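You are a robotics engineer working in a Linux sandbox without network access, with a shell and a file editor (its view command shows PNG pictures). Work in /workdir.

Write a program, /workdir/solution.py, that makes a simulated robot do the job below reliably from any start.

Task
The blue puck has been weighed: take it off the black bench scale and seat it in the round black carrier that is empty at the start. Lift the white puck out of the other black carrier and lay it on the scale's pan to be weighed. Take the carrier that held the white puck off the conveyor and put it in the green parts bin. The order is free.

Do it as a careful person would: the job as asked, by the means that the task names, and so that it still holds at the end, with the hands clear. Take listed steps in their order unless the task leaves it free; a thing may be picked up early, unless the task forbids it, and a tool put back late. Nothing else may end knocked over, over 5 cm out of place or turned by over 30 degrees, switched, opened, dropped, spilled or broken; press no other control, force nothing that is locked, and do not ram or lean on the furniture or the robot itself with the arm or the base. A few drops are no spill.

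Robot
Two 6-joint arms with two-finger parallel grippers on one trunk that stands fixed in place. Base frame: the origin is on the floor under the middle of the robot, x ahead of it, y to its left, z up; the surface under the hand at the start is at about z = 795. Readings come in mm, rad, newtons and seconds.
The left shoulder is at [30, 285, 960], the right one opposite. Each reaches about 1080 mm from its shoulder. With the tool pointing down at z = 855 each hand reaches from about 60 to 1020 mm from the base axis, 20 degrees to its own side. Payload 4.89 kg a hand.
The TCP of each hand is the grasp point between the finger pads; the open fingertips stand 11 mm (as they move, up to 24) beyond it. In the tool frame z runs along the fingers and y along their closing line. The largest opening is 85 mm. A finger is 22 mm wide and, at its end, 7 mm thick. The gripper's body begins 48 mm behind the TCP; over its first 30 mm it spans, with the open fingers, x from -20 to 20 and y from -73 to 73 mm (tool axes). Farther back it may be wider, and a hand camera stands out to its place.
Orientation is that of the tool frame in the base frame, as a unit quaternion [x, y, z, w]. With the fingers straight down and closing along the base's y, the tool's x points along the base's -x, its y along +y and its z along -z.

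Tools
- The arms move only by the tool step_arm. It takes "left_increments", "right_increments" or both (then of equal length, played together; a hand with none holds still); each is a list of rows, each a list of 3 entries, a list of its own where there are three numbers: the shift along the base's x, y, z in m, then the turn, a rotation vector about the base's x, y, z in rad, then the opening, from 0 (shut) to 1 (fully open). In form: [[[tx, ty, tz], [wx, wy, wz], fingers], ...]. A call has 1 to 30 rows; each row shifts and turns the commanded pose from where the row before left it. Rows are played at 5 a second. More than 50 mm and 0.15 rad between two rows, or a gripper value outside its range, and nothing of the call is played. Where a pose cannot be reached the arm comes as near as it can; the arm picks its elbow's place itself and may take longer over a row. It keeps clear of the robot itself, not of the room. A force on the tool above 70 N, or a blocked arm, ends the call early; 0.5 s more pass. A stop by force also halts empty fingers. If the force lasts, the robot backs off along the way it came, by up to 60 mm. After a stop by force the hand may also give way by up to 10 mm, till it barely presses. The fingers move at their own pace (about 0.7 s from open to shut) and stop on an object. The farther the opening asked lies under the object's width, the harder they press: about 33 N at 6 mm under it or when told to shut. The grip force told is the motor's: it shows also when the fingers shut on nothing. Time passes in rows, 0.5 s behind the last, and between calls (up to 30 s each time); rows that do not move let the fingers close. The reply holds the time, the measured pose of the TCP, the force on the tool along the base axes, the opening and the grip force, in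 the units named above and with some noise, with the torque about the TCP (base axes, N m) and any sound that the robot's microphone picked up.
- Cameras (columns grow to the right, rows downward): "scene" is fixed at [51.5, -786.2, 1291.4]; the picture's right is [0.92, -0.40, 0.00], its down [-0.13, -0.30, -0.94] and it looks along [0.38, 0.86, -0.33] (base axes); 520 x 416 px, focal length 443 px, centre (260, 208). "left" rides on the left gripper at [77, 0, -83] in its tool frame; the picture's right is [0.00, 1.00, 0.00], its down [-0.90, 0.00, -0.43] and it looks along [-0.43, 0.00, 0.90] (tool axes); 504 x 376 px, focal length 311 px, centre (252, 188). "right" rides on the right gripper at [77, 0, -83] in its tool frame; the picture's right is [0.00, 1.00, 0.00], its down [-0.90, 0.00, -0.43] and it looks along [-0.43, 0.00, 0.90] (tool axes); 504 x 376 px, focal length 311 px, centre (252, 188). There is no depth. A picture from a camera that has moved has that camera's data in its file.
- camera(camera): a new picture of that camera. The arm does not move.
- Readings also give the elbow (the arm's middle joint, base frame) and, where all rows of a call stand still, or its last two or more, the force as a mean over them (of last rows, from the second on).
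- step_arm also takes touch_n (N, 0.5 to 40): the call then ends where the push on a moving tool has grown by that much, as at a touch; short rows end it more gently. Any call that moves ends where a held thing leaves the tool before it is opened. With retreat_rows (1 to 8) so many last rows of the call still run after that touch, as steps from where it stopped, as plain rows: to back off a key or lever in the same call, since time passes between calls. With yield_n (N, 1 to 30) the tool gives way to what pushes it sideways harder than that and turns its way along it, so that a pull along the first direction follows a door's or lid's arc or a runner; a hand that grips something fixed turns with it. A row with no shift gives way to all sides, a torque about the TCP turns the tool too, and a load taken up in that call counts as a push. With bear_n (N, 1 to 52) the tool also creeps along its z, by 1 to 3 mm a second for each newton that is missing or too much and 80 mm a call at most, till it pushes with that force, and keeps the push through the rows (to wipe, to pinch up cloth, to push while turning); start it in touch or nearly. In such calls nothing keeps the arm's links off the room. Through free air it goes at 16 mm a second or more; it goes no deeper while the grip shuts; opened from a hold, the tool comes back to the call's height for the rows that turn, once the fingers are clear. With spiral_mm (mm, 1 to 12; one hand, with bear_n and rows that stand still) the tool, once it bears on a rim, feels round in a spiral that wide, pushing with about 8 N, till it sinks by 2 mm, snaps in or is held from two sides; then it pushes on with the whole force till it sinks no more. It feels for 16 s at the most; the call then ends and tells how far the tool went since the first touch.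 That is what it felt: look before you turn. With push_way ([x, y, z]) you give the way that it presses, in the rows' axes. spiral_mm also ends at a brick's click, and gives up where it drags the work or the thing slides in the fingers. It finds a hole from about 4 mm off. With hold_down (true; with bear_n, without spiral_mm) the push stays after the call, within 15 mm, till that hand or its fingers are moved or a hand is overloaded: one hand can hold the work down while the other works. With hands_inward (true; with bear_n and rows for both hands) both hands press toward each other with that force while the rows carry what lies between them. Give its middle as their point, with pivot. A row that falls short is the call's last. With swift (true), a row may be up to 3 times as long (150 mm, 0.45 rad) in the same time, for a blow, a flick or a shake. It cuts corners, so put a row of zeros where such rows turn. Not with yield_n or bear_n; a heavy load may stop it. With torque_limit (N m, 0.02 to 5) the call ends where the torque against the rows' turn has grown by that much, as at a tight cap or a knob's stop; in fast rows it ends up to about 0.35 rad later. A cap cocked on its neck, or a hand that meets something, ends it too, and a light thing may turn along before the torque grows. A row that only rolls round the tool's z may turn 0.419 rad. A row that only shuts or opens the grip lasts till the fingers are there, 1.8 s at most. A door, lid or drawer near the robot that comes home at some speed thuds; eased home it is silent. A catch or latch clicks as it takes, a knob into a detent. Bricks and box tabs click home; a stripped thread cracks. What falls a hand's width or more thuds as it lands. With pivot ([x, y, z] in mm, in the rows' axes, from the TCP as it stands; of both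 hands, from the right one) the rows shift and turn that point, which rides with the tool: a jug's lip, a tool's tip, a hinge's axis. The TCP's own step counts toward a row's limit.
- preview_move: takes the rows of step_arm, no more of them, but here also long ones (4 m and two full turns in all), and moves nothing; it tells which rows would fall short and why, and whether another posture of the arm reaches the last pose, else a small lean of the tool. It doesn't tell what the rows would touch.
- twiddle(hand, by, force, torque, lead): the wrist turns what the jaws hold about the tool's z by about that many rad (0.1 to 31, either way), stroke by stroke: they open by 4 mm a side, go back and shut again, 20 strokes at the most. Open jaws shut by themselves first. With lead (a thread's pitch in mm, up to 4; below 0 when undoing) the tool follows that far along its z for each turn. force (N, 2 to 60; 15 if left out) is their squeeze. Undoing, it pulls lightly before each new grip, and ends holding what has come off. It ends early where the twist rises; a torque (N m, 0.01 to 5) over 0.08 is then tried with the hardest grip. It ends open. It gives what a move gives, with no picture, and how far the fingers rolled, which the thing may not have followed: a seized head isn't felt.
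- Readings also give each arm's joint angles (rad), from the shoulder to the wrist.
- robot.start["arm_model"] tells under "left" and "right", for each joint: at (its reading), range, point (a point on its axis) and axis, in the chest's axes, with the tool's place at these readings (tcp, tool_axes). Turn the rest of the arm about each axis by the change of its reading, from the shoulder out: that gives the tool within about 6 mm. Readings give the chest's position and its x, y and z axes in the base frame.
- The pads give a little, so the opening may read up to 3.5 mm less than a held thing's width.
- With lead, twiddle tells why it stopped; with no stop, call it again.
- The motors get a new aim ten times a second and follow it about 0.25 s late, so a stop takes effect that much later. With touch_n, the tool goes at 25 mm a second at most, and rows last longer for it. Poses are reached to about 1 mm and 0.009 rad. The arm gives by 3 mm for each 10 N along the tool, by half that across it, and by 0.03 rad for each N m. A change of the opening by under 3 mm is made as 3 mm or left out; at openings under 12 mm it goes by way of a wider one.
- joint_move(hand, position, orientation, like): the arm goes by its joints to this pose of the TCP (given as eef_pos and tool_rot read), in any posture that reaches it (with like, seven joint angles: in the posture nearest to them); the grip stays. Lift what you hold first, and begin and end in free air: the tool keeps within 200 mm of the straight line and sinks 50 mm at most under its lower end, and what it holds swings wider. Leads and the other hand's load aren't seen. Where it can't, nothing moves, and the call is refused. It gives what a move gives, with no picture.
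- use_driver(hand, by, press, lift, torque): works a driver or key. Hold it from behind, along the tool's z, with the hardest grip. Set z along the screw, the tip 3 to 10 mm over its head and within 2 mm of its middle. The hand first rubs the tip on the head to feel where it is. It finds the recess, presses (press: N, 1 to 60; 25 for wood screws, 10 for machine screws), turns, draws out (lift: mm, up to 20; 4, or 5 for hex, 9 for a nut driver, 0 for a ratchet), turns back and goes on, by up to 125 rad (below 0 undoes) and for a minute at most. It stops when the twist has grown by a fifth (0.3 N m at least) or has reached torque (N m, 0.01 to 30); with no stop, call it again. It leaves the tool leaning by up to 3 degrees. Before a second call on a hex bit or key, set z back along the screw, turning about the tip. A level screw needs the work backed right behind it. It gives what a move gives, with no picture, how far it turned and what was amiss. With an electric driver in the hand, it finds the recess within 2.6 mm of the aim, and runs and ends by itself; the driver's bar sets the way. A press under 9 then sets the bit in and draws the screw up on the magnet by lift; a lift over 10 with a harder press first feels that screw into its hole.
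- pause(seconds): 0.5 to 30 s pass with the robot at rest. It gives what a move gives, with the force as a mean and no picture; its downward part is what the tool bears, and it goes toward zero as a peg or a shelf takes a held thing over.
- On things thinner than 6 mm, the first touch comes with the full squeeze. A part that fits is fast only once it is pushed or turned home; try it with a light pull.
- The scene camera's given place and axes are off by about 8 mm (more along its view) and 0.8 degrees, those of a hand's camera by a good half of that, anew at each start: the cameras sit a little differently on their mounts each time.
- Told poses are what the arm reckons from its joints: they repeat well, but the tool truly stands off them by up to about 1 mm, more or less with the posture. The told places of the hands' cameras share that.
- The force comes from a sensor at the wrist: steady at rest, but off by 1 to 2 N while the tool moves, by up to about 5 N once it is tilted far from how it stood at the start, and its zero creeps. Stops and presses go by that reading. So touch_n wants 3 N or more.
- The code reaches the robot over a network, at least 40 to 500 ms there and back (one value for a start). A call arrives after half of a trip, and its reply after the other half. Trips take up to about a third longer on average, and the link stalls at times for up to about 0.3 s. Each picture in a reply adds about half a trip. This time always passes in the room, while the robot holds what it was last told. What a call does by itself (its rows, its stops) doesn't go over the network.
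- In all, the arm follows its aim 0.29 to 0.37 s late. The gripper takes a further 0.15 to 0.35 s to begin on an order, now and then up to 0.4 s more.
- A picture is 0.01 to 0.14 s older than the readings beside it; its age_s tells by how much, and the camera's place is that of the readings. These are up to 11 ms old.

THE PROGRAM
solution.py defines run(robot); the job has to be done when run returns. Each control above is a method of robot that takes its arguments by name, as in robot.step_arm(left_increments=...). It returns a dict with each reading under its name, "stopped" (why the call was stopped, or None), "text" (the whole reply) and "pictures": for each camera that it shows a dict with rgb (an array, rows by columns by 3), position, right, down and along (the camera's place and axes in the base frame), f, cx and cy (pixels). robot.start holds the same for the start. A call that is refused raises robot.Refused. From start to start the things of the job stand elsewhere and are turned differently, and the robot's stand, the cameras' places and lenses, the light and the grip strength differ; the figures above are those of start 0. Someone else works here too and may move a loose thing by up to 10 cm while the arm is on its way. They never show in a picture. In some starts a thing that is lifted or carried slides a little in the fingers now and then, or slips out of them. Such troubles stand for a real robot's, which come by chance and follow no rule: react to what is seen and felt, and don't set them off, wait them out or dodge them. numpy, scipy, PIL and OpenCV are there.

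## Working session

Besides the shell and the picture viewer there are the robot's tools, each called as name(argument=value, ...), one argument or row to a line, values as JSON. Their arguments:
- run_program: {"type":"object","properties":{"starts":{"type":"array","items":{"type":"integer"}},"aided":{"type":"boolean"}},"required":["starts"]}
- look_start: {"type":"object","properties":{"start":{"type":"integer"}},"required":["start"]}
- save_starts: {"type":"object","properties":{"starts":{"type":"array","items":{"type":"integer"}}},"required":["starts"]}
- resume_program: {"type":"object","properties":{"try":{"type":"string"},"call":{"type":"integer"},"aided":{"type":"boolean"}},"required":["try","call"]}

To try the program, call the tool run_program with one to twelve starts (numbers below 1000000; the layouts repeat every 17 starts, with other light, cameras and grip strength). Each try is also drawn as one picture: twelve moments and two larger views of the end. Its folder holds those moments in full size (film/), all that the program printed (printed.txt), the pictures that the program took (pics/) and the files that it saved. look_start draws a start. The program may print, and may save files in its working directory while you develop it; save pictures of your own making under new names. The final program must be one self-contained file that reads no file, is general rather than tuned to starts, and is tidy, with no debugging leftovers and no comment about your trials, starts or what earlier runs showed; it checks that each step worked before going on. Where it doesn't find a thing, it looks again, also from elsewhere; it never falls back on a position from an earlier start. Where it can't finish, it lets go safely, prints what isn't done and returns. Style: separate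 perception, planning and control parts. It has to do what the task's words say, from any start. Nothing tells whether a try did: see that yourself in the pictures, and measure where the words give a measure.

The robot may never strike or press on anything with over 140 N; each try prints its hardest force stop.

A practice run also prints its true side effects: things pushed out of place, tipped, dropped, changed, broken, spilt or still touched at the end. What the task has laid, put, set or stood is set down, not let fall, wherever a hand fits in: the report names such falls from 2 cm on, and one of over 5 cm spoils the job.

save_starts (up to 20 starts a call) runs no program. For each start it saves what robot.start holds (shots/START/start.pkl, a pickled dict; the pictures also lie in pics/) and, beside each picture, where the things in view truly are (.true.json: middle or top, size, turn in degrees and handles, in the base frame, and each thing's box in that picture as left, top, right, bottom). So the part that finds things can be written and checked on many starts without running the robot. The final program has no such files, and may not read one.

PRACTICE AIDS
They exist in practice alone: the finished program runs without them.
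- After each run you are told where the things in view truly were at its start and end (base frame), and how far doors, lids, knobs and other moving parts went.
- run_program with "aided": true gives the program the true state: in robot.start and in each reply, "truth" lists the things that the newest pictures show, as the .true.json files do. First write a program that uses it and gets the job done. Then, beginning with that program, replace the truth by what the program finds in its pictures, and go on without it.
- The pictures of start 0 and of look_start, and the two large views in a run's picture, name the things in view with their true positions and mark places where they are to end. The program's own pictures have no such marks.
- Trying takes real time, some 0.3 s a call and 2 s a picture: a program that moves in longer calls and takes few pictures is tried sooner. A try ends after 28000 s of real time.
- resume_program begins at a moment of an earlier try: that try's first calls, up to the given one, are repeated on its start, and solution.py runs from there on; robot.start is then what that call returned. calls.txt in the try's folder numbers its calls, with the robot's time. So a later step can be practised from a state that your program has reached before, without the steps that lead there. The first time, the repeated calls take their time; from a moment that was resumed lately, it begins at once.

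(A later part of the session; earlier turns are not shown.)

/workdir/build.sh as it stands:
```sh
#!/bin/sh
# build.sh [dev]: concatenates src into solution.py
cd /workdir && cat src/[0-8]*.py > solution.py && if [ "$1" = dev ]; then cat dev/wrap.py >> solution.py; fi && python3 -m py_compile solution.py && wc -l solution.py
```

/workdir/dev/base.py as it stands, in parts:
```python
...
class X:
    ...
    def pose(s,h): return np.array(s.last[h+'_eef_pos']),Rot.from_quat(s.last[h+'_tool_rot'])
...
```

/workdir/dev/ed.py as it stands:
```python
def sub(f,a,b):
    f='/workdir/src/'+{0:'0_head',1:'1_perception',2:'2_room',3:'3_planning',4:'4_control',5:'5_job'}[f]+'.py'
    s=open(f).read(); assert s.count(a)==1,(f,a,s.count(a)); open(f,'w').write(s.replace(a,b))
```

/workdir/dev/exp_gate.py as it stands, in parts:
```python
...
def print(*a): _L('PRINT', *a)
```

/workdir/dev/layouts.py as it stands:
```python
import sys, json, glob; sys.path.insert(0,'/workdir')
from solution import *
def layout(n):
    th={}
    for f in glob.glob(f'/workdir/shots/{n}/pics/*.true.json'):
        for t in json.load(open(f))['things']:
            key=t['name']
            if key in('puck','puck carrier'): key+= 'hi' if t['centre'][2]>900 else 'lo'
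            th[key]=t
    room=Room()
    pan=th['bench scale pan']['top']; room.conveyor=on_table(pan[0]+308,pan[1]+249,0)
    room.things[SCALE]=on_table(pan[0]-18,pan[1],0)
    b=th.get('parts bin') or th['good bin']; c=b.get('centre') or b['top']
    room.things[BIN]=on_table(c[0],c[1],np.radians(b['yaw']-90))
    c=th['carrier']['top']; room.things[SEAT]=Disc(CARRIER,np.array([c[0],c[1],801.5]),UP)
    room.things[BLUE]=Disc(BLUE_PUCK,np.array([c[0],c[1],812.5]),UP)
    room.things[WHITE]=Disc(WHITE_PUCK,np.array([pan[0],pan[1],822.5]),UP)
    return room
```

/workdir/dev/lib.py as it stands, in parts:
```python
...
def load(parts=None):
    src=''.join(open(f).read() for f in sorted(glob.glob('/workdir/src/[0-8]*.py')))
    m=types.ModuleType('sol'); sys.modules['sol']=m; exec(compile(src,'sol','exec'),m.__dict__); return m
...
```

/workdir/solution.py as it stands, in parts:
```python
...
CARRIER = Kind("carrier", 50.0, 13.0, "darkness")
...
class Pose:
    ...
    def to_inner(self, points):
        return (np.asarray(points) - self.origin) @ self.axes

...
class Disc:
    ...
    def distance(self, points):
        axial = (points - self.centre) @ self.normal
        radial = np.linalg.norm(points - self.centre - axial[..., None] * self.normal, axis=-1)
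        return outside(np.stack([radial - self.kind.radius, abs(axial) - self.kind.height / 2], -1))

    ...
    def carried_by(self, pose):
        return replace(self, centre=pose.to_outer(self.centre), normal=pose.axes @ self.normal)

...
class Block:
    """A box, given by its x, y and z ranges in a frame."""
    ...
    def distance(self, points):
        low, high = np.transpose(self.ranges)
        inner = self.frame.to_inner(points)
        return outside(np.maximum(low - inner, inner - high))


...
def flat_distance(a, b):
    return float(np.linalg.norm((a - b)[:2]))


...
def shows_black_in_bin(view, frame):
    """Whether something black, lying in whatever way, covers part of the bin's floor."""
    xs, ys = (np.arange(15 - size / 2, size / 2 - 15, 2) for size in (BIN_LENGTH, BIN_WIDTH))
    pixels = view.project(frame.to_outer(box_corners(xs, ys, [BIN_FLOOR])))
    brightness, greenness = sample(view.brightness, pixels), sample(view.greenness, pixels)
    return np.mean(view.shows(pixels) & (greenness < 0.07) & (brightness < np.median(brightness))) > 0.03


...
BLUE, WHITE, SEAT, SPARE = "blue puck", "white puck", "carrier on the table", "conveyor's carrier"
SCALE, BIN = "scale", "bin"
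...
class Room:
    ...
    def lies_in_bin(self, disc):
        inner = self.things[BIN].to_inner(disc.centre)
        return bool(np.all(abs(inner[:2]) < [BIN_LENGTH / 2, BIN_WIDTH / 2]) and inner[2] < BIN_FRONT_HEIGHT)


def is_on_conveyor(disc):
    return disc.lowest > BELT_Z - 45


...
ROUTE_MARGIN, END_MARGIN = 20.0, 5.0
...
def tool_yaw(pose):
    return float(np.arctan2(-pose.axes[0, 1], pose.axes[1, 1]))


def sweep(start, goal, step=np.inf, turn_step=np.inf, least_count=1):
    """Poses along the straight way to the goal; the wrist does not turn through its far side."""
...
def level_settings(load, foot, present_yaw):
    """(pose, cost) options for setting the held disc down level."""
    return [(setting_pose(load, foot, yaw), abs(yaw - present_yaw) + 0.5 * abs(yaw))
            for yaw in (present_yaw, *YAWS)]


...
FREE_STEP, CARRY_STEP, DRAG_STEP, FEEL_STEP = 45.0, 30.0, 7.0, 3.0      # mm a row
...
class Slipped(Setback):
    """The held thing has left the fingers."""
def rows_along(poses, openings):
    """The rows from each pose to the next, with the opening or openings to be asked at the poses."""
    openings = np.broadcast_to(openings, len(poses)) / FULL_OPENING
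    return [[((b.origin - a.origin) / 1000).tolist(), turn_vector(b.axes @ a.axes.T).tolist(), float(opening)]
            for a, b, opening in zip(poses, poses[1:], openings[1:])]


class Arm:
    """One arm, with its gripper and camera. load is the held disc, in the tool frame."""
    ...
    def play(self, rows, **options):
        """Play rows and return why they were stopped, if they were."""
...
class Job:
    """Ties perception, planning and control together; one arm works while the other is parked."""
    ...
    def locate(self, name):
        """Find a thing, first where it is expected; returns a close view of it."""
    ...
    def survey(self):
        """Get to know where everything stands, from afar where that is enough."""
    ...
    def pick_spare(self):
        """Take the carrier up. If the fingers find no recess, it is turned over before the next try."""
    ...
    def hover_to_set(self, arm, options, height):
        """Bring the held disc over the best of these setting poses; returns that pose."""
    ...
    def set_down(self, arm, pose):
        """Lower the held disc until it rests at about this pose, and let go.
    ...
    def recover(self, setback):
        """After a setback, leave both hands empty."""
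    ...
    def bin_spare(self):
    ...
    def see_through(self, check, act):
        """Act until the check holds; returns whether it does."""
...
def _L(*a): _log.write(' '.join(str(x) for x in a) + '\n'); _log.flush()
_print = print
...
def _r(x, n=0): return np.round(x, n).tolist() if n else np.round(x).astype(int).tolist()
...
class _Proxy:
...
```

```bash
cd /workdir; cat src/1_perception.py
```

```text
# ======================================================================================
# Perception
# ======================================================================================

def camera_pose(picture):
    axes = np.column_stack([picture["right"], picture["down"], picture["along"]])
    return Pose(np.array(picture["position"], float), Rotation.from_matrix(axes).as_matrix())


class View:
    """A hand camera's picture, with the pose of the tool and the camera's place on it."""

    def __init__(self, picture, tool, mount, opening):
        self.picture, self.tool, self.opening = picture, tool, opening
        self.camera = tool @ mount
        self.focal = picture["f"]
        self.middle = np.array([picture["cx"], picture["cy"]]) - 0.5
        self.rgb = cv2.GaussianBlur(picture["rgb"].astype(np.float32), (0, 0), 0.7)
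        self.hidden = np.zeros(self.rgb.shape[:2], np.uint8)
        tip, half = fingertip_reach(opening), opening / 2
        for side in (-1, 1):
            for xs, ys, zs in (((-12, 12), (half - 1, half + 15), (tip - 39, tip + 1)),
                               ((-19, 19), (half - 2, half + 42), (tip - 62, tip - 38))):
                self.hide(tool.to_outer(box_corners(xs, side * np.array(ys), zs)))

    @cached_property
    def brightness(self):
        return self.rgb.mean(axis=2)

    @cached_property
    def darkness(self):
        return -self.rgb[..., 1]

    @cached_property
    def balanced(self):
        """The colours with the camera's cast taken out, as judged from pale, greyish areas."""
        pixels = self.rgb[::4, ::4].reshape(-1, 3)
        low, high = pixels.min(axis=1), pixels.max(axis=1)
        grey = pixels[(low > 60) & (high < 250) & (high - low < 0.2 * high)]
        if len(grey) < 200:
            return self.rgb
        return self.rgb / np.median(grey / grey.mean(axis=1, keepdims=True), axis=0)

    @cached_property
    def blueness(self):
        return self.balanced[..., 2] - self.balanced[..., 0]

    @cached_property
    def greenness(self):
        red, green, blue = np.moveaxis(self.balanced, 2, 0)
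        return (green - np.maximum(red, blue)) / (green + 15)

    def project(self, points, camera=None):
        seen = (camera or self.camera).to_inner(points)
        return self.middle + self.focal * seen[..., :2] / np.maximum(seen[..., 2:], 5.0)

    def pixels_per_mm(self, point):
        return self.focal / np.linalg.norm(point - self.camera.origin)

    def onto_level(self, pixels, z):
        """Where the rays of these pixels meet the level plane at z."""
        slopes = (np.asarray(pixels, float) - self.middle) / self.focal
        rays = np.concatenate([slopes, np.ones_like(slopes[..., :1])], -1) @ self.camera.axes.T
        depth = (self.camera.origin[2] - z) / np.maximum(-rays[..., 2:], 0.5)
        return self.camera.origin + rays * depth

    def hide(self, points):
        """Mark what lies behind the convex body with these corners as not seen."""
        cv2.fillConvexPoly(self.hidden, cv2.convexHull(self.project(points).round().astype(np.int32)), 1)

    def hide_disc(self, disc, margin=1.5):
        radius, half = disc.kind.radius + margin, disc.kind.height / 2
        self.hide(np.vstack([disc.circle(radius, half), disc.circle(radius, -half)]))

    def frames(self, pixels):
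        rows, columns = self.hidden.shape
        return np.all((pixels >= 2) & (pixels <= [columns - 3, rows - 3]), axis=-1)

    def shows(self, pixels):
        return self.frames(pixels) & (sample(self.hidden, pixels) == 0)

    def level_at(self, channel, points):
        """The median of a channel over those of the points that are in view, or NaN."""
        pixels = self.project(points)
        values = sample(getattr(self, channel), pixels)[self.shows(pixels)]
        return float(np.median(values)) if len(values) else np.nan

    def from_above(self, channel, z, cell):
        """The channel's slopes redrawn on the level plane at z, and each cell's place."""
        rows, columns = self.hidden.shape
        corners = self.onto_level([[0, 0], [columns, 0], [0, rows], [columns, rows]], z)
        low, high = corners.min(axis=0), corners.max(axis=0)
        xs, ys = np.meshgrid(np.arange(low[0], high[0], cell), np.arange(low[1], high[1], cell))
        places = np.stack([xs, ys, np.full_like(xs, z)], axis=-1)
        pixels = self.project(places)
        blur = 0.4 * cell * self.focal / (self.camera.origin[2] - z)
        image = sample(cv2.GaussianBlur(getattr(self, channel), (0, 0), blur), pixels)
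        shown = cv2.erode(self.shows(pixels).astype(np.uint8), np.ones((3, 3), np.uint8))
        return soft_slopes(image, blur=0.8) * shown[..., None], places


def sample(image, pixels):
    grid = np.asarray(pixels, np.float32).reshape(len(pixels), -1, 2)
    values = cv2.remap(image, grid, None, cv2.INTER_LINEAR, borderMode=cv2.BORDER_REPLICATE)
    return values.reshape(np.shape(pixels)[:-1])


def soft_slopes(image, blur):
    """The image's gradient, with all clear edges brought to about the same strength."""
    image = cv2.GaussianBlur(image, (0, 0), blur)
    slopes = np.stack([cv2.Sobel(image, -1, 1, 0), cv2.Sobel(image, -1, 0, 1)], axis=-1) / 8
    return slopes / (np.linalg.norm(slopes, axis=-1, keepdims=True) + 2.0)


def edge_slopes(image, pixels, normals, reach):
    """How steeply the image falls along each normal, at half-pixel offsets within reach."""
    offsets = np.arange(-reach - 1, reach + 1.01, 0.5)
    lines = pixels[:, None] + offsets[:, None] * normals[:, None]
    sideways = normals[:, None, ::-1] * [1.5, -1.5]
    profile = sum(sample(image, lines + k * sideways) for k in (-1, 0, 1)) / 3
    return offsets[1:-1], profile[:, :-2] - profile[:, 2:]


def steepest(offsets, slopes):
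    """The offset and steepness of each line's best edge; nearer edges are preferred."""
    nearness = 1 - 0.4 * (offsets / offsets[-1]) ** 2
    peaks = (slopes[:, 1:-1] >= slopes[:, :-2]) & (slopes[:, 1:-1] >= slopes[:, 2:])
    best = np.argmax(np.where(peaks, (slopes * nearness)[:, 1:-1], 0), axis=1) + 1
    rows = np.arange(len(slopes))
    before, top, after = (slopes[rows, best + k] for k in (-1, 0, 1))
    nudge = np.clip(0.5 * (before - after) / np.minimum(before - 2 * top + after, -1e-6), -0.5, 0.5)
    return offsets[best] + 0.5 * nudge, top * peaks[rows, best - 1]


def fit_edges(image, outline, start, spread, reach):
    """Move a model's outline, by up to about reach pixels, onto the edges in an image.

    outline(values) gives the model's pixels, their outward normals and which of them are in
    view; spread says how far each value may be expected to lie from its start.
    Returns the values and the share of the outline in view that lies on an edge.
    """
    start, spread = np.asarray(start, float), np.asarray(spread, float)
    values, first = start.copy(), max(4.0, round(reach))
    for reach in (first, first, max(3.0, first // 2), 3.0, 2.0, 2.0):
        pixels, normals, shown = outline(values)
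        if shown.sum() < 16:
            return values, 0.0
        moved = [outline(values + step)[0] - pixels for step in np.diag(spread * 1e-3)]
        jacobian = np.column_stack([np.sum(m * normals, axis=1)[shown] * 1e3 for m in moved])
        offsets, steepness = steepest(*edge_slopes(image, pixels[shown], normals[shown], reach))
        clear = np.clip(steepness / max(0.5 * np.median(steepness), 2.0), 0, 1) ** 2
        step = np.zeros(len(values))
        for width in (reach, reach / 2, reach / 4, reach / 4):
            weights = clear / (1 + ((offsets - jacobian @ step) / width) ** 2) ** 2
            step = np.linalg.solve(jacobian.T * weights @ jacobian + np.eye(len(values)),
                                   jacobian.T * weights @ offsets - (values - start) / spread)
        values = values + step * spread
    pixels, normals = pixels[shown], normals[shown]
    along = edge_slopes(image, pixels, normals[:, ::-1] * [1, -1], 0.0)[1][:, 1]
    on_edge = np.abs(offsets - jacobian @ step) < 1.0
    return values, float(np.mean(on_edge & (steepness > 1.5) & (np.abs(along) < 0.3 * steepness)))


def prism_outline(view, top, bottom):
    """Both face loops of a flat body in the picture; shown are the points that bound it."""
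    loops = [view.project(top), view.project(bottom)]
    normals = []
    for loop in loops:
        across = unit(np.roll(loop, -1, axis=0) - np.roll(loop, 1, axis=0))[:, ::-1] * [1, -1]
        normals.append(across * np.sign(np.sum(across * (loop - loop.mean(axis=0)))))
    top_bounds = np.sum((loops[0] - loops[1]) * normals[0], axis=1) >= 0
    pixels = np.vstack(loops)
    return pixels, np.vstack(normals), np.concatenate([top_bounds, ~top_bounds]) & view.shows(pixels)


def match_outline(slopes, points, normals):
    """For each cell, how well the slopes around it fall outward across this outline."""
    size = int(np.abs(points).max()) + 2
    kernel = np.zeros((2 * size + 1, 2 * size + 1, 2), np.float32)
    cells = np.round(points).astype(int) + size
    np.add.at(kernel, (cells[:, 1], cells[:, 0]), -normals / len(points))
    return sum(cv2.filter2D(slopes[..., k], -1, kernel[..., k], borderType=cv2.BORDER_CONSTANT)
               for k in (0, 1))


# ---- The camera's true place on the hand ----------------------------------------------

# Edges of an open finger pad, from the middle of its inner tip edge (tool axes, y outward):
# one end, the other end, and the way in which the picture gets darker.
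PAD_EDGES = np.array([
    [(-10.9, 0, -33), (-10.9, 0, -6), (1, 0, 0)],
    [(-6, 0, -0.3), (6, 0, -0.3), (0, 0, -1)],
    [(11, 1.45, -35), (11, 1.45, -6), (0, -1, 0)],
    [(11, 6.6, -35), (11, 6.6, -18), (0, 1, 0)],
    [(11, 2.5, -37.8), (11, 6, -37.8), (0, 0, -1)],
    [(11, 0.5, -3.7), (11, 5, -3.7), (0, 0, -1)],
    [(8, 0, -37.7), (-8, 0, -37.7), (0, 0, -1)],
    [(7, 2.5, -37.8), (7, 6, -37.8), (-1, 0, 0)]])


def calibrate_mount(view, brightness):
    """The camera's place on the tool at which the open finger pads match their picture."""
    told = view.tool.inverse() @ view.camera
    points = np.linspace(PAD_EDGES[:, 0], PAD_EDGES[:, 1], 10, axis=1)
    points = points + [0, view.opening / 2, fingertip_reach(view.opening)]
    points, darker = (np.concatenate([part, part * [1, -1, 1]]) for part in (points, PAD_EDGES[:, 2:]))

    def mount_at(values):
        return Pose(told.origin + values[:3], turn(values[3:]) @ told.axes)

    def outline(values):
        pixels, beside = (view.project(part, mount_at(values)) for part in (points, points + darker))
        across = unit(pixels[:, -1:] - pixels[:, :1])[..., ::-1] * [1, -1]
        normals = across * np.sign(np.sum(across * (beside - pixels), axis=-1, keepdims=True))
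        return pixels.reshape(-1, 2), normals.reshape(-1, 2), view.frames(pixels).ravel()

    slopes, normals = soft_slopes(brightness, blur=2.0), outline(np.zeros(6))[1]
    steps = np.arange(-18, 18.1, 1.5)

    def fit_from(depth):
        shifts = box_corners(steps, steps, [depth])
        pixels = view.project(points.reshape(-1, 3) - shifts[:, None], told)
        scores = -sum(sample(slopes[..., k], pixels) * view.frames(pixels) @ normals[:, k] for k in (0, 1))
        return fit_edges(brightness, outline, [*shifts[np.argmax(scores)], 0, 0, 0],
                         [5, 5, 5, 0.002, 0.002, 0.002], reach=5)

    values, _ = max(map(fit_from, steps), key=lambda fit: fit[1])
    return mount_at(values)


# ---- Pucks and carriers ---------------------------------------------------------------

def disc_outline(view, disc, sunk=0.0):
    """The disc's outline, without the lowest part of its wall up to the height sunk."""
    radius, half = disc.kind.radius - 0.2, disc.kind.height / 2 - 0.5
    return prism_outline(view, disc.circle(radius, half), disc.circle(radius, min(sunk - half, half)))


def fit_disc(view, guess, slack, tilt_slack=0.003, height_slack=15.0, sunk=0.0):
    """Fit a disc that lies within about slack of the guess to its outline in the picture.

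    A glossy or shaded wall may blend with the ground; then the outline of the top fits better.
    """
    def disc_at(values):
        normal = turn_between(UP, guess.normal) @ turn([*values[3:], 0]) @ UP
        return replace(guess, centre=values[:3], normal=normal)

    def fit(sunk):
        values, support = fit_edges(getattr(view, guess.kind.channel),
                                    lambda values: disc_outline(view, disc_at(values), sunk),
                                    [*guess.centre, 0, 0], [15, 15, height_slack, tilt_slack, tilt_slack],
                                    slack * view.pixels_per_mm(guess.centre))
        return replace(disc_at(values), support=support)

    whole = fit(sunk)
    if whole.support > 0.93:
        return whole
    top = fit(guess.kind.height)
    return top if top.support > whole.support + 0.06 else whole


def onto_table(view, disc):
    """The disc that lies flat on the table and shows at the same spot in the picture."""
    centre = view.onto_level(view.project(disc.centre), TABLE_Z + disc.kind.height / 2)
    return replace(disc, centre=centre, normal=UP)


def fit_lying(view, guess, slack):
    """Fit a disc as lying level, unless it fits clearly better leaning."""
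    level = fit_disc(view, replace(guess, normal=UP), slack)
    if level.kind is CARRIER and abs(level.lowest - TABLE_Z) < 6:
        level = onto_table(view, level)
    if level.support > 0.9 and guess.tilt < 0.02:
        return level
    leaning = fit_disc(view, guess if guess.tilt > 0.02 else level, slack, tilt_slack=0.3)
    return leaning if leaning.support > level.support + 0.12 else level


def fit_on_table(view, guess, slack):
    """Fit a disc that is known to lie flat on the table."""
    return fit_disc(view, onto_table(view, guess), slack, height_slack=0.1)


def fit_held(view, expected):
    """The disc between the fingers, which may have slid from where it is expected; or None."""
    best = fit_disc(view, expected, slack=4)
    for sink, sideways in product((5, 10, 0, 15), (0, -6, 6)):
        if best.support > 0.8:
            break
        guess = replace(expected, centre=expected.centre - sink * UP + sideways * view.tool.axes[:, 0])
        best = max(best, fit_disc(view, guess, slack=5, tilt_slack=0.15), key=lambda disc: disc.support)
    return best if best.support > 0.6 else None


def circle_guesses(view, kind, lowest, highest):
    """Places between two heights where a level circle of the kind's size shows, best first."""
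    normals = np.array([heading(a)[:2] for a in np.linspace(0, 2 * np.pi, 200, endpoint=False)])
    cell, found = kind.radius / 12, []
    camera_z = view.camera.origin[2]
    z = lowest + kind.height / 2
    while z < min(highest + kind.height, camera_z - 70):
        slopes, places = view.from_above(kind.channel, z, cell)
        score = match_outline(slopes, normals * kind.radius / cell, normals)
        peaks = (score >= cv2.dilate(score, np.ones((9, 9), np.uint8))) & (score > 0.27)
        found += zip(score[peaks], places[peaks])
        z += 0.05 * (camera_z - z)
    guesses = []
    for _, place in sorted(found, key=lambda item: -item[0]):
        ray = unit(place - view.camera.origin)
        if all(np.linalg.norm(np.cross(other - view.camera.origin, ray)) > 12 for other in guesses):
            guesses.append(place)
    return guesses[:8]


def standing_guesses(view, kind):
    """Discs on their rims on the table whose outlines show in the picture, best first."""
    slopes = soft_slopes(getattr(view, kind.channel), blur=1.5) * (view.hidden == 0)[..., None]
    shifts = box_corners(*[np.arange(-36, 37, 4)] * 2, [0])[:, :2]
    rows, columns = view.hidden.shape
    found = []
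    for middle in product(range(56, columns, 66), range(56, rows, 66)):
        centre = view.onto_level(middle, TABLE_Z + kind.radius)
        matches = []
        for yaw in np.radians(np.arange(0, 180, 15)):
            pixels, normals, shown = disc_outline(view, Disc(kind, centre, heading(yaw)))
            scores = -sum(sample(slopes[..., k], pixels + shifts[:, None]) @ (normals[:, k] * shown)
                          for k in (0, 1)) / 72
            matches.append((scores.max(), *(middle + shifts[np.argmax(scores)]), yaw))
        found.append(max(matches))
    return [Disc(kind, view.onto_level(pixel, TABLE_Z + kind.radius), heading(yaw))
            for score, *pixel, yaw in sorted(found, reverse=True)[:6] if score > 0.3]


def looks_like(view, disc):
    """Whether the disc's upper side has the colour of its kind."""
    radius, half = disc.kind.radius, disc.kind.height / 2
    if disc.kind is CARRIER:
        rim = disc.circle(radius - 4, half)
        around = view.level_at("darkness", disc.circle(radius + 12, -half))
        return view.level_at("darkness", rim) > 0.8 * around and view.level_at("greenness", rim) < 0.15
    face = np.vstack([disc.circle(radius * share, half) for share in (0.2, 0.5, 0.8)])
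    if disc.stands:
        face = np.array(sorted(disc.circle(radius, 0), key=lambda point: -point[2])[:18])
    brightness = view.level_at("brightness", face)
    blue = view.level_at("blueness", face) / (brightness + 10)
    if disc.kind is BLUE_PUCK:
        return blue > 0.4
    if disc.stands:
        pixels, normals, shown = disc_outline(view, disc)
        around = sample(view.brightness, pixels + 5 * normals)[shown]
        return abs(blue) < 0.15 and np.mean(brightness > 1.08 * around) > 0.9
    patchy = any(view.level_at("brightness", part) < 0.6 * brightness for part in np.split(face, 36))
    return abs(blue) < 0.15 and brightness > np.median(view.brightness) and not patchy


def is_convincing(view, disc, least_shown):
    share_shown = disc_outline(view, disc)[2].sum() / 72
    return disc.support > 0.72 and disc.support * share_shown > least_shown and looks_like(view, disc)


def find_discs(view, kind, lowest, highest):
    """All discs of a kind that lie between two heights in the picture, the surest first."""
    discs = []
    for place in circle_guesses(view, kind, lowest, highest):
        disc = fit_lying(view, Disc(kind, place, UP), slack=7)
        margin = 6 + 0.04 * (view.camera.origin[2] - disc.centre[2])
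        if is_convincing(view, disc, least_shown=0.45) and lowest - margin < disc.lowest < highest + margin:
            discs.append(disc)
    discs.sort(key=lambda disc: -disc.support)
    return [disc for i, disc in enumerate(discs)
            if all(flat_distance(disc.centre, other.centre) > kind.radius for other in discs[:i])]


def find_standing(view, kind):
    """All pucks of a kind that stand on their rims on the table."""
    discs = [fit_disc(view, guess, slack=6, tilt_slack=0.2, height_slack=1.0)
             for guess in standing_guesses(view, kind)]
    return [disc for disc in discs if disc.stands and abs(disc.lowest - TABLE_Z) < 5
            and is_convincing(view, disc, least_shown=0.6)]


# ---- The scale ------------------------------------------------------------------------

def rectangle(length, width, count):
    """Points along a rectangle's sides, short of its corners, and their outward normals."""
    outward = np.repeat([heading(side * np.pi / 2) for side in range(4)], count, axis=0)
    along = np.cross(UP, outward) * np.tile(np.linspace(-0.8, 0.8, count), 4)[:, None]
    return (outward + along) * [length / 2, width / 2, 0], outward


def find_scale(view):
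    """The frame of a dark slab with a pale display near its -x end, or None."""
    rim, rim_normals = rectangle(SCALE_LENGTH - 1.5, SCALE_WIDTH - 1, 24)
    display, display_normals = rectangle(*DISPLAY_SIZE, 12)
    display = display - [DISPLAY_OFFSET, 0, 0]
    cell, matches = 5.0, []
    slopes, places = view.from_above("darkness", TABLE_Z + SCALE_HEIGHT, cell)
    for yaw in np.radians(np.arange(0, 360, 4)):
        axes = turn(UP * yaw)[:2]
        score = match_outline(slopes, np.vstack([rim, display]) @ axes.T / cell,
                              np.vstack([rim_normals, -display_normals]) @ axes.T)
        matches.append((score.max(), *places.reshape(-1, 3)[np.argmax(score)][:2], yaw))

    def outline(values):
        top = on_table(*values).shifted(UP * SCALE_HEIGHT)
        body = prism_outline(view, top.to_outer(rim - UP), top.to_outer(rim - 11 * UP))
        pixels, normals, shown = prism_outline(view, *[top.to_outer(display)] * 2)
        return [np.concatenate(pair) for pair in zip(body, (pixels, -normals, shown))]

    score, *start = max(matches)
    values, support = fit_edges(view.darkness, outline, start, [8, 8, 0.05],
                                8 * view.pixels_per_mm(on_table(*start).origin))
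    top = on_table(*values).shifted(UP * SCALE_HEIGHT)
    pale = view.level_at("brightness", top.to_outer(0.8 * display - [0.2 * DISPLAY_OFFSET, 0, 0]))
    dark = view.level_at("brightness", top.to_outer(0.8 * rim))
    return on_table(*values) if score > 0.5 and support > 0.5 and pale > 1.6 * dark else None


# ---- The bin --------------------------------------------------------------------------

def bin_slabs():
    """The bin's floor and walls as x, y and z ranges in its own frame; x points to the low wall."""
    x, y, top = BIN_LENGTH / 2, BIN_WIDTH / 2, BIN_HEIGHT
    return [((-x, x), (-y, y), (0, BIN_FLOOR)),
            ((-x, x), (-y, BIN_WALL - y), (0, top)), ((-x, x), (y - BIN_WALL, y), (0, top)),
            ((-x, BIN_WALL - x), (-y, y), (0, top)), ((x - BIN_WALL, x), (-y, y), (0, BIN_FRONT_HEIGHT))]


def find_bin(view, expected=None):
    """The frame in which the bin best covers the picture's large green patch, or None."""
    contours = cv2.findContours((view.greenness > 0.14).astype(np.uint8), cv2.RETR_EXTERNAL,
                                cv2.CHAIN_APPROX_NONE)[0]
    patch = max(contours, key=cv2.contourArea, default=None)
    if patch is None or cv2.contourArea(patch) < 4000:
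        return None
    seen = view.hidden == 0
    green = cv2.drawContours(np.zeros_like(view.hidden), [patch], -1, 1, -1).astype(bool) & seen
    corners = np.array([box_corners(*slab) for slab in bin_slabs()])

    def mismatch(values):
        drawn = np.zeros_like(view.hidden)
        for slab in view.project(on_table(*values).to_outer(corners)):
            cv2.fillConvexPoly(drawn, cv2.convexHull((slab * 8).astype(np.int32)), 1, shift=3)
        return np.count_nonzero((drawn.view(bool) & seen) ^ green) / green.sum()

    def settle(start, rounds):
        simplex = np.vstack([start, start + np.diag([15, 15, 0.12])])
        return minimize(mismatch, start, method="Nelder-Mead",
                        options={"initial_simplex": simplex, "maxfev": rounds})

    if expected is not None and mismatch([*expected.origin[:2], expected.yaw]) < 0.03:
        return expected
    x, y, _ = view.onto_level(patch[:, 0], TABLE_Z + 0.8 * BIN_HEIGHT).mean(axis=0)
    rough = sorted((settle(np.array([x, y, yaw]), 40) for yaw in np.arange(12) * np.pi / 6),
                   key=lambda fit: fit.fun)
    best = min((settle(fit.x, 100) for fit in rough[:3]), key=lambda fit: fit.fun)
    return on_table(*best.x) if best.fun < 0.2 else None


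def find_leaning(view, frame):
    """Roughly, a carrier whose black shape leans on the outside of the bin's walls; or None."""
    black = np.float32((view.greenness < 0.07) & (view.brightness < 0.65 * np.median(view.brightness)))

    def leaning(tilt, wall_error):
        gap, _, z = Disc(CARRIER, wall_error * heading(0), turn([0, tilt, 0]) @ UP).corners.max(axis=0)
        return [Disc(CARRIER, place + z * UP, outward * np.sin(tilt) + UP * np.cos(tilt)).carried_by(frame)
                for place, outward in zip(*rectangle(BIN_LENGTH + 2 * gap, BIN_WIDTH + 2 * gap, 40))]

    def contrast(disc):
        pixels, normals, shown = disc_outline(view, disc)
        margin = 5 * view.pixels_per_mm(disc.centre) * normals
        return (sample(black, pixels - margin) - sample(black, pixels + margin)) @ shown / 72

    ways = product(np.radians([58, 68, 78]), (-4, 0, 4))
    best = max((disc for way in ways for disc in leaning(*way)), key=contrast)
    return best if contrast(best) > 0.55 else None


def shows_black_in_bin(view, frame):
    """Whether something black, lying in whatever way, covers part of the bin's floor."""
    xs, ys = (np.arange(15 - size / 2, size / 2 - 15, 2) for size in (BIN_LENGTH, BIN_WIDTH))
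    pixels = view.project(frame.to_outer(box_corners(xs, ys, [BIN_FLOOR])))
    brightness, greenness = sample(view.brightness, pixels), sample(view.greenness, pixels)
    return np.mean(view.shows(pixels) & (greenness < 0.07) & (brightness < np.median(brightness))) > 0.03
```

```bash
cd /workdir; cat > dev/t32.py <<'E'
import re,glob,sys,numpy as np
sys.path.insert(0,'/workdir/dev')
from layouts import layout
L={n:layout(n) for n in range(17)}
rows=[]
for f in sorted(glob.glob('/workdir/runs/0*_start*/log.txt')):
    run,st=re.search(r'(\d+)_start(\d+)',f).groups()
    if run not in '019 024 026 028 031 042 062 067 068 074 076'.split(): continue
    t=open(f).read(); W=L[int(st)%17].conveyor.origin[:2]
    def spots(n): return [np.array(eval(m))[:2] for m in re.findall(r'spot '+n+r' (\[[^\]]*\])',t)]
    w=spots('white puck')
    if not w: continue
    moved=[]
    pre=t.split('slipped')[0]
    for n in ('blue puck','carrier on the table','scale','bin'):
        s=[np.array(eval(m))[:2] for m in re.findall(r'spot '+n+r' (\[[^\]]*\])',pre)]
        if n=='blue puck': s=[p for p in s if np.linalg.norm(p-(W+[-308,-249]))<110]
        if s and max(np.linalg.norm(p-s[0]) for p in s)>18: moved.append((n,np.round(max(s,key=lambda p:np.linalg.norm(p-s[0]))-s[0]).tolist()))
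    ww=[np.array(eval(m)) for m in re.findall(r'spot white puck (\[[^\]]*\])',pre)]; ww=[p[:2] for p in ww if p[2]>900]
    if max(np.linalg.norm(p-ww[0]) for p in ww)>15: moved.append(('white',np.round(ww[-1]-ww[0]).tolist()))
    kk=[np.array(eval(m)) for m in re.findall(r"spot conveyor's carrier (\[[^\]]*\])",pre)]; kk=[p[:2] for p in kk if p[2]>900]
    if kk and max(np.linalg.norm(p-W) for p in kk)>15: moved.append(('spare',np.round(kk[-1]-W).tolist()))
    e=w[0]-W; rows.append(np.linalg.norm(e))
    if moved or rows[-1]>6: print(run,st,'anchor err',np.round(e),moved)
print(len(rows),max(rows))
E
python3 dev/t32.py
```

```text
019 13 anchor err [ 4. -2.] [('blue puck', [49.0, -24.0]), ('bin', [-21.0, -6.0])]
019 14 anchor err [ 2. -0.] [('blue puck', [-69.0, 2.0])]
019 21 anchor err [0. 1.] [('blue puck', [-87.0, -1.0])]
019 22 anchor err [2. 0.] [('blue puck', [-73.0, 22.0])]
024 30 anchor err [1. 0.] [('bin', [-18.0, -5.0])]
024 33 anchor err [-2.  0.] [('blue puck', [-82.0, 15.0])]
024 34 anchor err [-0. -0.] [('spare', [41.0, 39.0])]
026 40 anchor err [ 3. -1.] [('blue puck', [-53.0, 16.0])]
026 41 anchor err [ 1. -2.] [('blue puck', [-77.0, 18.0])]
028 48 anchor err [ 0. -2.] [('blue puck', [-69.0, -4.0])]
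028 52 anchor err [3. 1.] [('blue puck', [-60.0, 29.0])]
028 53 anchor err [0. 0.] [('spare', [19.0, 90.0])]
028 58 anchor err [1. 1.] [('blue puck', [-60.0, 8.0])]
031 60 anchor err [ 1. -0.] [('spare', [-27.0, 61.0])]
031 65 anchor err [2. 0.] [('blue puck', [-81.0, 35.0])]
031 66 anchor err [2. 1.] [('blue puck', [-82.0, -7.0])]
031 70 anchor err [1. 1.] [('blue puck', [-81.0, 3.0])]
042 107 anchor err [-1.  0.] [('spare', [29.0, 71.0])]
062 112 anchor err [1. 2.] [('spare', [58.0, 67.0])]
062 114 anchor err [1. 1.] [('blue puck', [-62.0, 18.0])]
062 115 anchor err [ 2. -0.] [('blue puck', [-78.0, -8.0]), ('bin', [-22.0, -5.0])]
067 114 anchor err [0. 1.] [('blue puck', [-45.0, 29.0])]
067 124 anchor err [ 1. -0.] [('blue puck', [-81.0, 37.0])]
067 130 anchor err [1. 0.] [('blue puck', [-68.0, 14.0])]
067 132 anchor err [1. 2.] [('bin', [-21.0, -14.0])]
068 135 anchor err [ 1. -1.] [('blue puck', [-44.0, 46.0])]
068 139 anchor err [-1. -0.] [('blue puck', [-50.0, 44.0])]
074 149 anchor err [-1.  3.] [('bin', [-19.0, -9.0])]
074 152 anchor err [-1. -1.] [('blue puck', [-78.0, 15.0])]
074 153 anchor err [-2. -0.] [('blue puck', [-74.0, 15.0])]
074 154 anchor err [0. 1.] [('blue puck', [-85.0, 0.0])]
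076 166 anchor err [ 1. -1.] [('bin', [-18.0, -6.0])]
076 168 anchor err [-0.  2.] [('spare', [-7.0, 82.0])]
132 4.308131845707601
```

```bash
cd /workdir/dev; cat > e3.py <<'E'
from ed import sub
sub(0, '''TARE_BUTTON = ((-96, -76), (-65, -45), (0, 0))
''', '''TARE_BUTTON = ((-96, -76), (-65, -45), (0, 0))
''')
E
cat > exp_stress.py <<'E'


_move = Arm.move
_drop = {'name': None}
def _move2(s, *wps, step=None):
    if s.load is None or s.load_name != _drop['name'] or step is not None or len(wps) < 2 and flat_distance(wps[0].origin, s.pose.origin) < 100:
        return _move(s, *wps, step=step)
    _drop['name'] = None
    room, rnd = _drop['room'], _drop['rnd']
    poses = [s.pose]
    for w in wps: poses += sweep(poses[-1], w, CARRY_STEP, 0.12)
    cs = [s.load.carried_by(p).centre for p in poses]
    ok = [i for i in range(2, len(poses)) if room.conveyor.to_inner(cs[i])[0] < -95 and cs[i][2] > 890
          and Block(room.things[BIN], ((-100, 100), (-58, 58), (0, 900))).distance(cs[i]) > 0]
    if not ok: return _move(s, *wps, step=step)
    k = rnd.choice(ok + ok[:3])
    rows = rows_along(poses, 0.0)[:k + 1]
    op = 1.0 if s.load.kind is not CARRIER else 0.4
    for r in rows[k - 1:]: r[2] = op
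    held = s.load; s.load = None; s.play(rows); s.load = held; s.opening_asked = op * 85
    _L('DROP', s.load_name, _r(room.conveyor.to_inner(cs[k])), 'bin', _r(room.things[BIN].to_inner(cs[k])))
    _drop['done'] = True
    raise Slipped('forced')
Arm.move = _move2

def run(robot):
  try:
    import random
    P = _Proxy(robot); job = Job(P); room = job.room
    job.survey()
    _drop.update(room=room, rnd=random.Random(int(robot.start['pictures']['left']['rgb'].sum())))
    W = room.conveyor.origin
    job.see_through(job.blue_is_seated, job.seat_blue)
    _drop['name'] = WHITE
    _L('RESULT white', job.see_through(job.white_is_on_pan, job.lay_white))
    def on_belt():
        try: job.locate(SPARE)
        except Impasse:
            if shows_black_in_bin(job.locate(BIN), room.things[BIN]): _L('INBIN')
            raise
        d = room.things[SPARE]
        _L('FOUND', _r(room.conveyor.to_inner(d.centre)), round(np.degrees(d.tilt)), 'inbin' * room.lies_in_bin(d), 'truth', [(_r(np.array(t['centre']) - W), t.get('tilt')) for t in P.truth if t['name'] == 'puck carrier'])
        return flat_distance(d.centre, W) < 30 and is_on_conveyor(d)
    def to_belt():
        arm = job.pick_spare()
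        opts = [(turn_pose, c) for turn_pose, c in level_settings(arm.load, W + [-10, 0, 150], tool_yaw(arm.pose))]
        job.set_down(arm, job.hover_to_set(arm, opts, ROUTE_MARGIN))
    for i in range(4):
        t0 = P.t; _drop['name'] = SPARE; _drop['done'] = False
        for _ in range(3):
            try: job.locate(SPARE); job.bin_spare(); break
            except Setback as e:
                job.recover(e)
                if _drop['done']: break
        _drop['name'] = None
        ok = job.see_through(on_belt, to_belt) if i < 3 else job.see_through(job.spare_is_in_bin, job.bin_spare)
        _L('RESULT', i, ok, round(P.t - t0))
        if not ok: break
  except Exception: print(_tb.format_exc()[-900:]); _print('EXC')
def print(*a): _L('PRINT', *a)
E
cd ..; ./build.sh dev; cat dev/exp_stress.py >> solution.py; python3 -m py_compile solution.py
```

```text
1930 solution.py
```

run_program(
  starts=[1,2,5,9],
  aided=true,
)

```text
start 1: the program ran to its end; ended at 735 s after 510 calls; force stops 0; side effects: none; picture: runs/077_start1/film.png
truly, at the start (base frame, mm): puck middle [538.0, -35.0, 822.0], turned -90.0 degrees; carrier top [451.0, -211.0, 803.0], turned -15.0 degrees; puck middle [846.0, 214.0, 963.0], turned -90.0 degrees; bench scale pan top [538.0, -35.0, 813.0], turned -90.0 degrees; puck carrier middle [846.0, 214.0, 952.0], turned -90.0 degrees; good bin top [486.0, 321.0, 799.0], turned -37.0 degrees; parts bin middle [486.0, 321.0, 857.0], turned -37.0 degrees; bench scale tare button middle [434.0, -90.0, 814.0], slid to -0.0 (shut 0.0, open 2.0); puck carrier middle [451.0, -211.0, 801.0], turned -15.0 degrees
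truly, at the end (base frame, mm): puck middle [451.0, -211.0, 812.0], turned -90.0 degrees; carrier top [451.0, -211.0, 803.0], turned -15.0 degrees; puck middle [539.0, -38.0, 822.0], turned -90.0 degrees; bench scale pan top [538.0, -35.0, 813.0], turned -90.0 degrees; puck carrier middle [502.0, 316.0, 805.0], turned 123.0 degrees; good bin top [484.0, 322.0, 799.0], turned -37.0 degrees; parts bin middle [484.0, 322.0, 857.0], turned -37.0 degrees; stop button middle [739.0, -317.0, 874.0], slid to -0.0 (shut 0.0, open 4.0); reset button middle [739.0, -379.0, 874.0], slid to -0.0 (shut 0.0, open 4.0); start button middle [739.0, -255.0, 874.0], slid to -0.0 (shut 0.0, open 4.0); jog button middle [739.0, -441.0, 874.0], slid to -0.0 (shut 0.0, open 4.0); read button middle [739.0, -503.0, 874.0], slid to -0.0 (shut 0.0, open 4.0); puck carrier middle [451.0, -211.0, 801.0], turned -15.0 degrees
truly, parts that move: bench scale tare button slides from 0 (shut) to 2 (open) mm: -0 at the start, -0 to -0 on the way, -0 at the end; stop button slides from 0 (shut) to 4 (open) mm: -0 at the start, -0 to -0 on the way, -0 at the end; reset button slides from 0 (shut) to 4 (open) mm: -0 at the start, -0 to -0 on the way, -0 at the end; start button slides from 0 (shut) to 4 (open) mm: -0 at the start, -0 to -0 on the way, -0 at the end; jog button slides from 0 (shut) to 4 (open) mm: -0 at the start, -0 to -0 on the way, -0 at the end; read button slides from 0 (shut) to 4 (open) mm: -0 at the start, -0 to -0 on the way, -0 at the end; direction switch turns from -30 (shut) to 30 (open) degrees: -30 at the start, -30 to -30 on the way, -30 at the end; camera hold switch turns from -30 (shut) to 30 (open) degrees: -30 at the start, -30 to -30 on the way, -30 at the end

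start 2: the program ran to its end; ended at 571 s after 393 calls; force stops 0; side effects: none; picture: runs/077_start2/film.png
truly, at the start (base frame, mm): puck middle [538.0, -135.0, 822.0], turned -90.0 degrees; carrier top [617.0, -356.0, 803.0], turned 138.0 degrees; puck middle [846.0, 114.0, 963.0], turned -90.0 degrees; bench scale pan top [538.0, -135.0, 813.0], turned -90.0 degrees; puck carrier middle [846.0, 114.0, 952.0], turned -90.0 degrees; good bin top [435.0, 261.0, 799.0], turned 18.0 degrees; bench scale tare button middle [434.0, -190.0, 814.0], slid to -0.0 (shut 0.0, open 2.0); puck carrier middle [617.0, -356.0, 801.0], turned 138.0 degrees; start button middle [739.0, -355.0, 874.0], slid to -0.0 (shut 0.0, open 4.0); bench scale middle [520.0, -135.0, 804.0], turned -90.0 degrees; parts bin middle [435.0, 261.0, 857.0], turned 18.0 degrees; stop button middle [739.0, -417.0, 874.0], slid to -0.0 (shut 0.0, open 4.0); reset button middle [739.0, -479.0, 874.0], slid to -0.0 (shut 0.0, open 4.0)
truly, at the end (base frame, mm): puck middle [618.0, -355.0, 812.0], turned -90.0 degrees; carrier top [617.0, -356.0, 803.0], turned 138.0 degrees; puck middle [538.0, -134.0, 822.0], turned -90.0 degrees; bench scale pan top [538.0, -135.0, 813.0], turned -90.0 degrees; puck carrier middle [500.0, 243.0, 848.0], turned -100.0 degrees; good bin top [435.0, 261.0, 799.0], turned 18.0 degrees; parts bin middle [435.0, 261.0, 857.0], turned 18.0 degrees; start button middle [739.0, -355.0, 874.0], slid to -0.0 (shut 0.0, open 4.0); puck carrier middle [617.0, -356.0, 801.0], turned 138.0 degrees
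truly, parts that move: bench scale tare button slides from 0 (shut) to 2 (open) mm: -0 at the start, -0 to -0 on the way, -0 at the end; start button slides from 0 (shut) to 4 (open) mm: -0 at the start, -0 to -0 on the way, -0 at the end; stop button slides from 0 (shut) to 4 (open) mm: -0 at the start, -0 to -0 on the way, -0 at the end; reset button slides from 0 (shut) to 4 (open) mm: -0 at the start, -0 to -0 on the way, -0 at the end; read button slides from 0 (shut) to 4 (open) mm: -0 at the start, -0 to -0 on the way, -0 at the end; direction switch turns from -30 (shut) to 30 (open) degrees: -30 at the start, -30 to -30 on the way, -30 at the end; camera hold switch turns from -30 (shut) to 30 (open) degrees: -30 at the start, -30 to -30 on the way, -30 at the end; speed dial turns from -60 (shut) to 60 (open) degrees: 0 at the start, 0 to 0 on the way, 0 at the end

start 5: the program ran to its end; ended at 343 s after 279 calls; force stops 0; side effects: carrier on the floor; carrier was dropped, not set down; picture: runs/077_start5/film.png
truly, at the start (base frame, mm): puck middle [588.0, -85.0, 822.0], turned -90.0 degrees; carrier top [688.0, -290.0, 803.0], turned 123.0 degrees; puck middle [896.0, 164.0, 963.0], turned -90.0 degrees; bench scale pan top [588.0, -85.0, 813.0], turned -90.0 degrees; puck carrier middle [896.0, 164.0, 952.0], turned -90.0 degrees; good bin top [485.0, 375.0, 799.0], turned -174.0 degrees; parts bin middle [485.0, 375.0, 857.0], turned -174.0 degrees; bench scale tare button middle [484.0, -140.0, 814.0], slid to -0.0 (shut 0.0, open 2.0); bench scale middle [570.0, -85.0, 804.0], turned -90.0 degrees
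truly, at the end (base frame, mm): puck middle [687.0, -290.0, 812.0], turned -90.0 degrees; carrier top [688.0, -290.0, 803.0], turned 124.0 degrees; puck middle [587.0, -90.0, 822.0], turned -89.0 degrees; bench scale pan top [588.0, -85.0, 813.0], turned -90.0 degrees; good bin top [484.0, 375.0, 799.0], turned -175.0 degrees; parts bin middle [484.0, 375.0, 857.0], turned -175.0 degrees; stop button middle [789.0, -367.0, 874.0], slid to -0.0 (shut 0.0, open 4.0); reset button middle [789.0, -429.0, 874.0], slid to -0.0 (shut 0.0, open 4.0); start button middle [789.0, -305.0, 874.0], slid to -0.0 (shut 0.0, open 4.0); jog button middle [789.0, -491.0, 874.0], slid to -0.0 (shut 0.0, open 4.0); read button middle [789.0, -553.0, 874.0], slid to -0.0 (shut 0.0, open 4.0); puck carrier middle [688.0, -290.0, 801.0], turned 124.0 degrees
truly, parts that move: bench scale tare button slides from 0 (shut) to 2 (open) mm: -0 at the start, -0 to -0 on the way, -0 at the end; stop button slides from 0 (shut) to 4 (open) mm: -0 at the start, -0 to -0 on the way, -0 at the end; reset button slides from 0 (shut) to 4 (open) mm: -0 at the start, -0 to -0 on the way, -0 at the end; start button slides from 0 (shut) to 4 (open) mm: -0 at the start, -0 to -0 on the way, -0 at the end; jog button slides from 0 (shut) to 4 (open) mm: -0 at the start, -0 to -0 on the way, -0 at the end; read button slides from 0 (shut) to 4 (open) mm: -0 at the start, -0 to -0 on the way, -0 at the end; direction switch turns from -30 (shut) to 30 (open) degrees: -30 at the start, -30 to -30 on the way, -30 at the end; camera hold switch turns from -30 (shut) to 30 (open) degrees: -30 at the start, -30 to -30 on the way, -30 at the end

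start 9: the program ran to its end; ended at 628 s after 481 calls; force stops 0; side effects: none; picture: runs/077_start9/film.png
truly, at the start (base frame, mm): puck middle [538.0, -135.0, 822.0], turned -90.0 degrees; carrier top [523.0, -397.0, 803.0], turned 95.0 degrees; puck middle [846.0, 114.0, 963.0], turned -90.0 degrees; bench scale pan top [538.0, -135.0, 813.0], turned -90.0 degrees; puck carrier middle [846.0, 114.0, 952.0], turned -90.0 degrees; parts bin middle [384.0, 289.0, 857.0], turned -122.0 degrees; bench scale tare button middle [434.0, -190.0, 814.0], slid to -0.0 (shut 0.0, open 2.0)
truly, at the end (base frame, mm): puck middle [522.0, -398.0, 812.0], turned -90.0 degrees; carrier top [523.0, -397.0, 803.0], turned 95.0 degrees; puck middle [537.0, -137.0, 822.0], turned -98.0 degrees; bench scale pan top [538.0, -135.0, 813.0], turned -90.0 degrees; puck carrier middle [385.0, 295.0, 805.0], turned 105.0 degrees; good bin top [383.0, 290.0, 799.0], turned -122.0 degrees; parts bin middle [383.0, 290.0, 857.0], turned -122.0 degrees; stop button middle [739.0, -417.0, 874.0], slid to -0.0 (shut 0.0, open 4.0); reset button middle [739.0, -479.0, 874.0], slid to -0.0 (shut 0.0, open 4.0); puck carrier middle [523.0, -397.0, 801.0], turned 95.0 degrees; start button middle [739.0, -355.0, 874.0], slid to -0.0 (shut 0.0, open 4.0); jog button middle [739.0, -541.0, 874.0], slid to -0.0 (shut 0.0, open 4.0); read button middle [739.0, -603.0, 874.0], slid to -0.0 (shut 0.0, open 4.0)
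truly, parts that move: bench scale tare button slides from 0 (shut) to 2 (open) mm: -0 at the start, -0 to -0 on the way, -0 at the end; stop button slides from 0 (shut) to 4 (open) mm: -0 at the start, -0 to -0 on the way, -0 at the end; reset button slides from 0 (shut) to 4 (open) mm: -0 at the start, -0 to -0 on the way, -0 at the end; start button slides from 0 (shut) to 4 (open) mm: -0 at the start, -0 to -0 on the way, -0 at the end; jog button slides from 0 (shut) to 4 (open) mm: -0 at the start, -0 to -0 on the way, -0 at the end; read button slides from 0 (shut) to 4 (open) mm: -0 at the start, -0 to -0 on the way, -0 at the end; direction switch turns from -30 (shut) to 30 (open) degrees: -30 at the start, -30 to -30 on the way, -30 at the end; camera hold switch turns from -30 (shut) to 30 (open) degrees: -30 at the start, -30 to -30 on the way, -30 at the end
```

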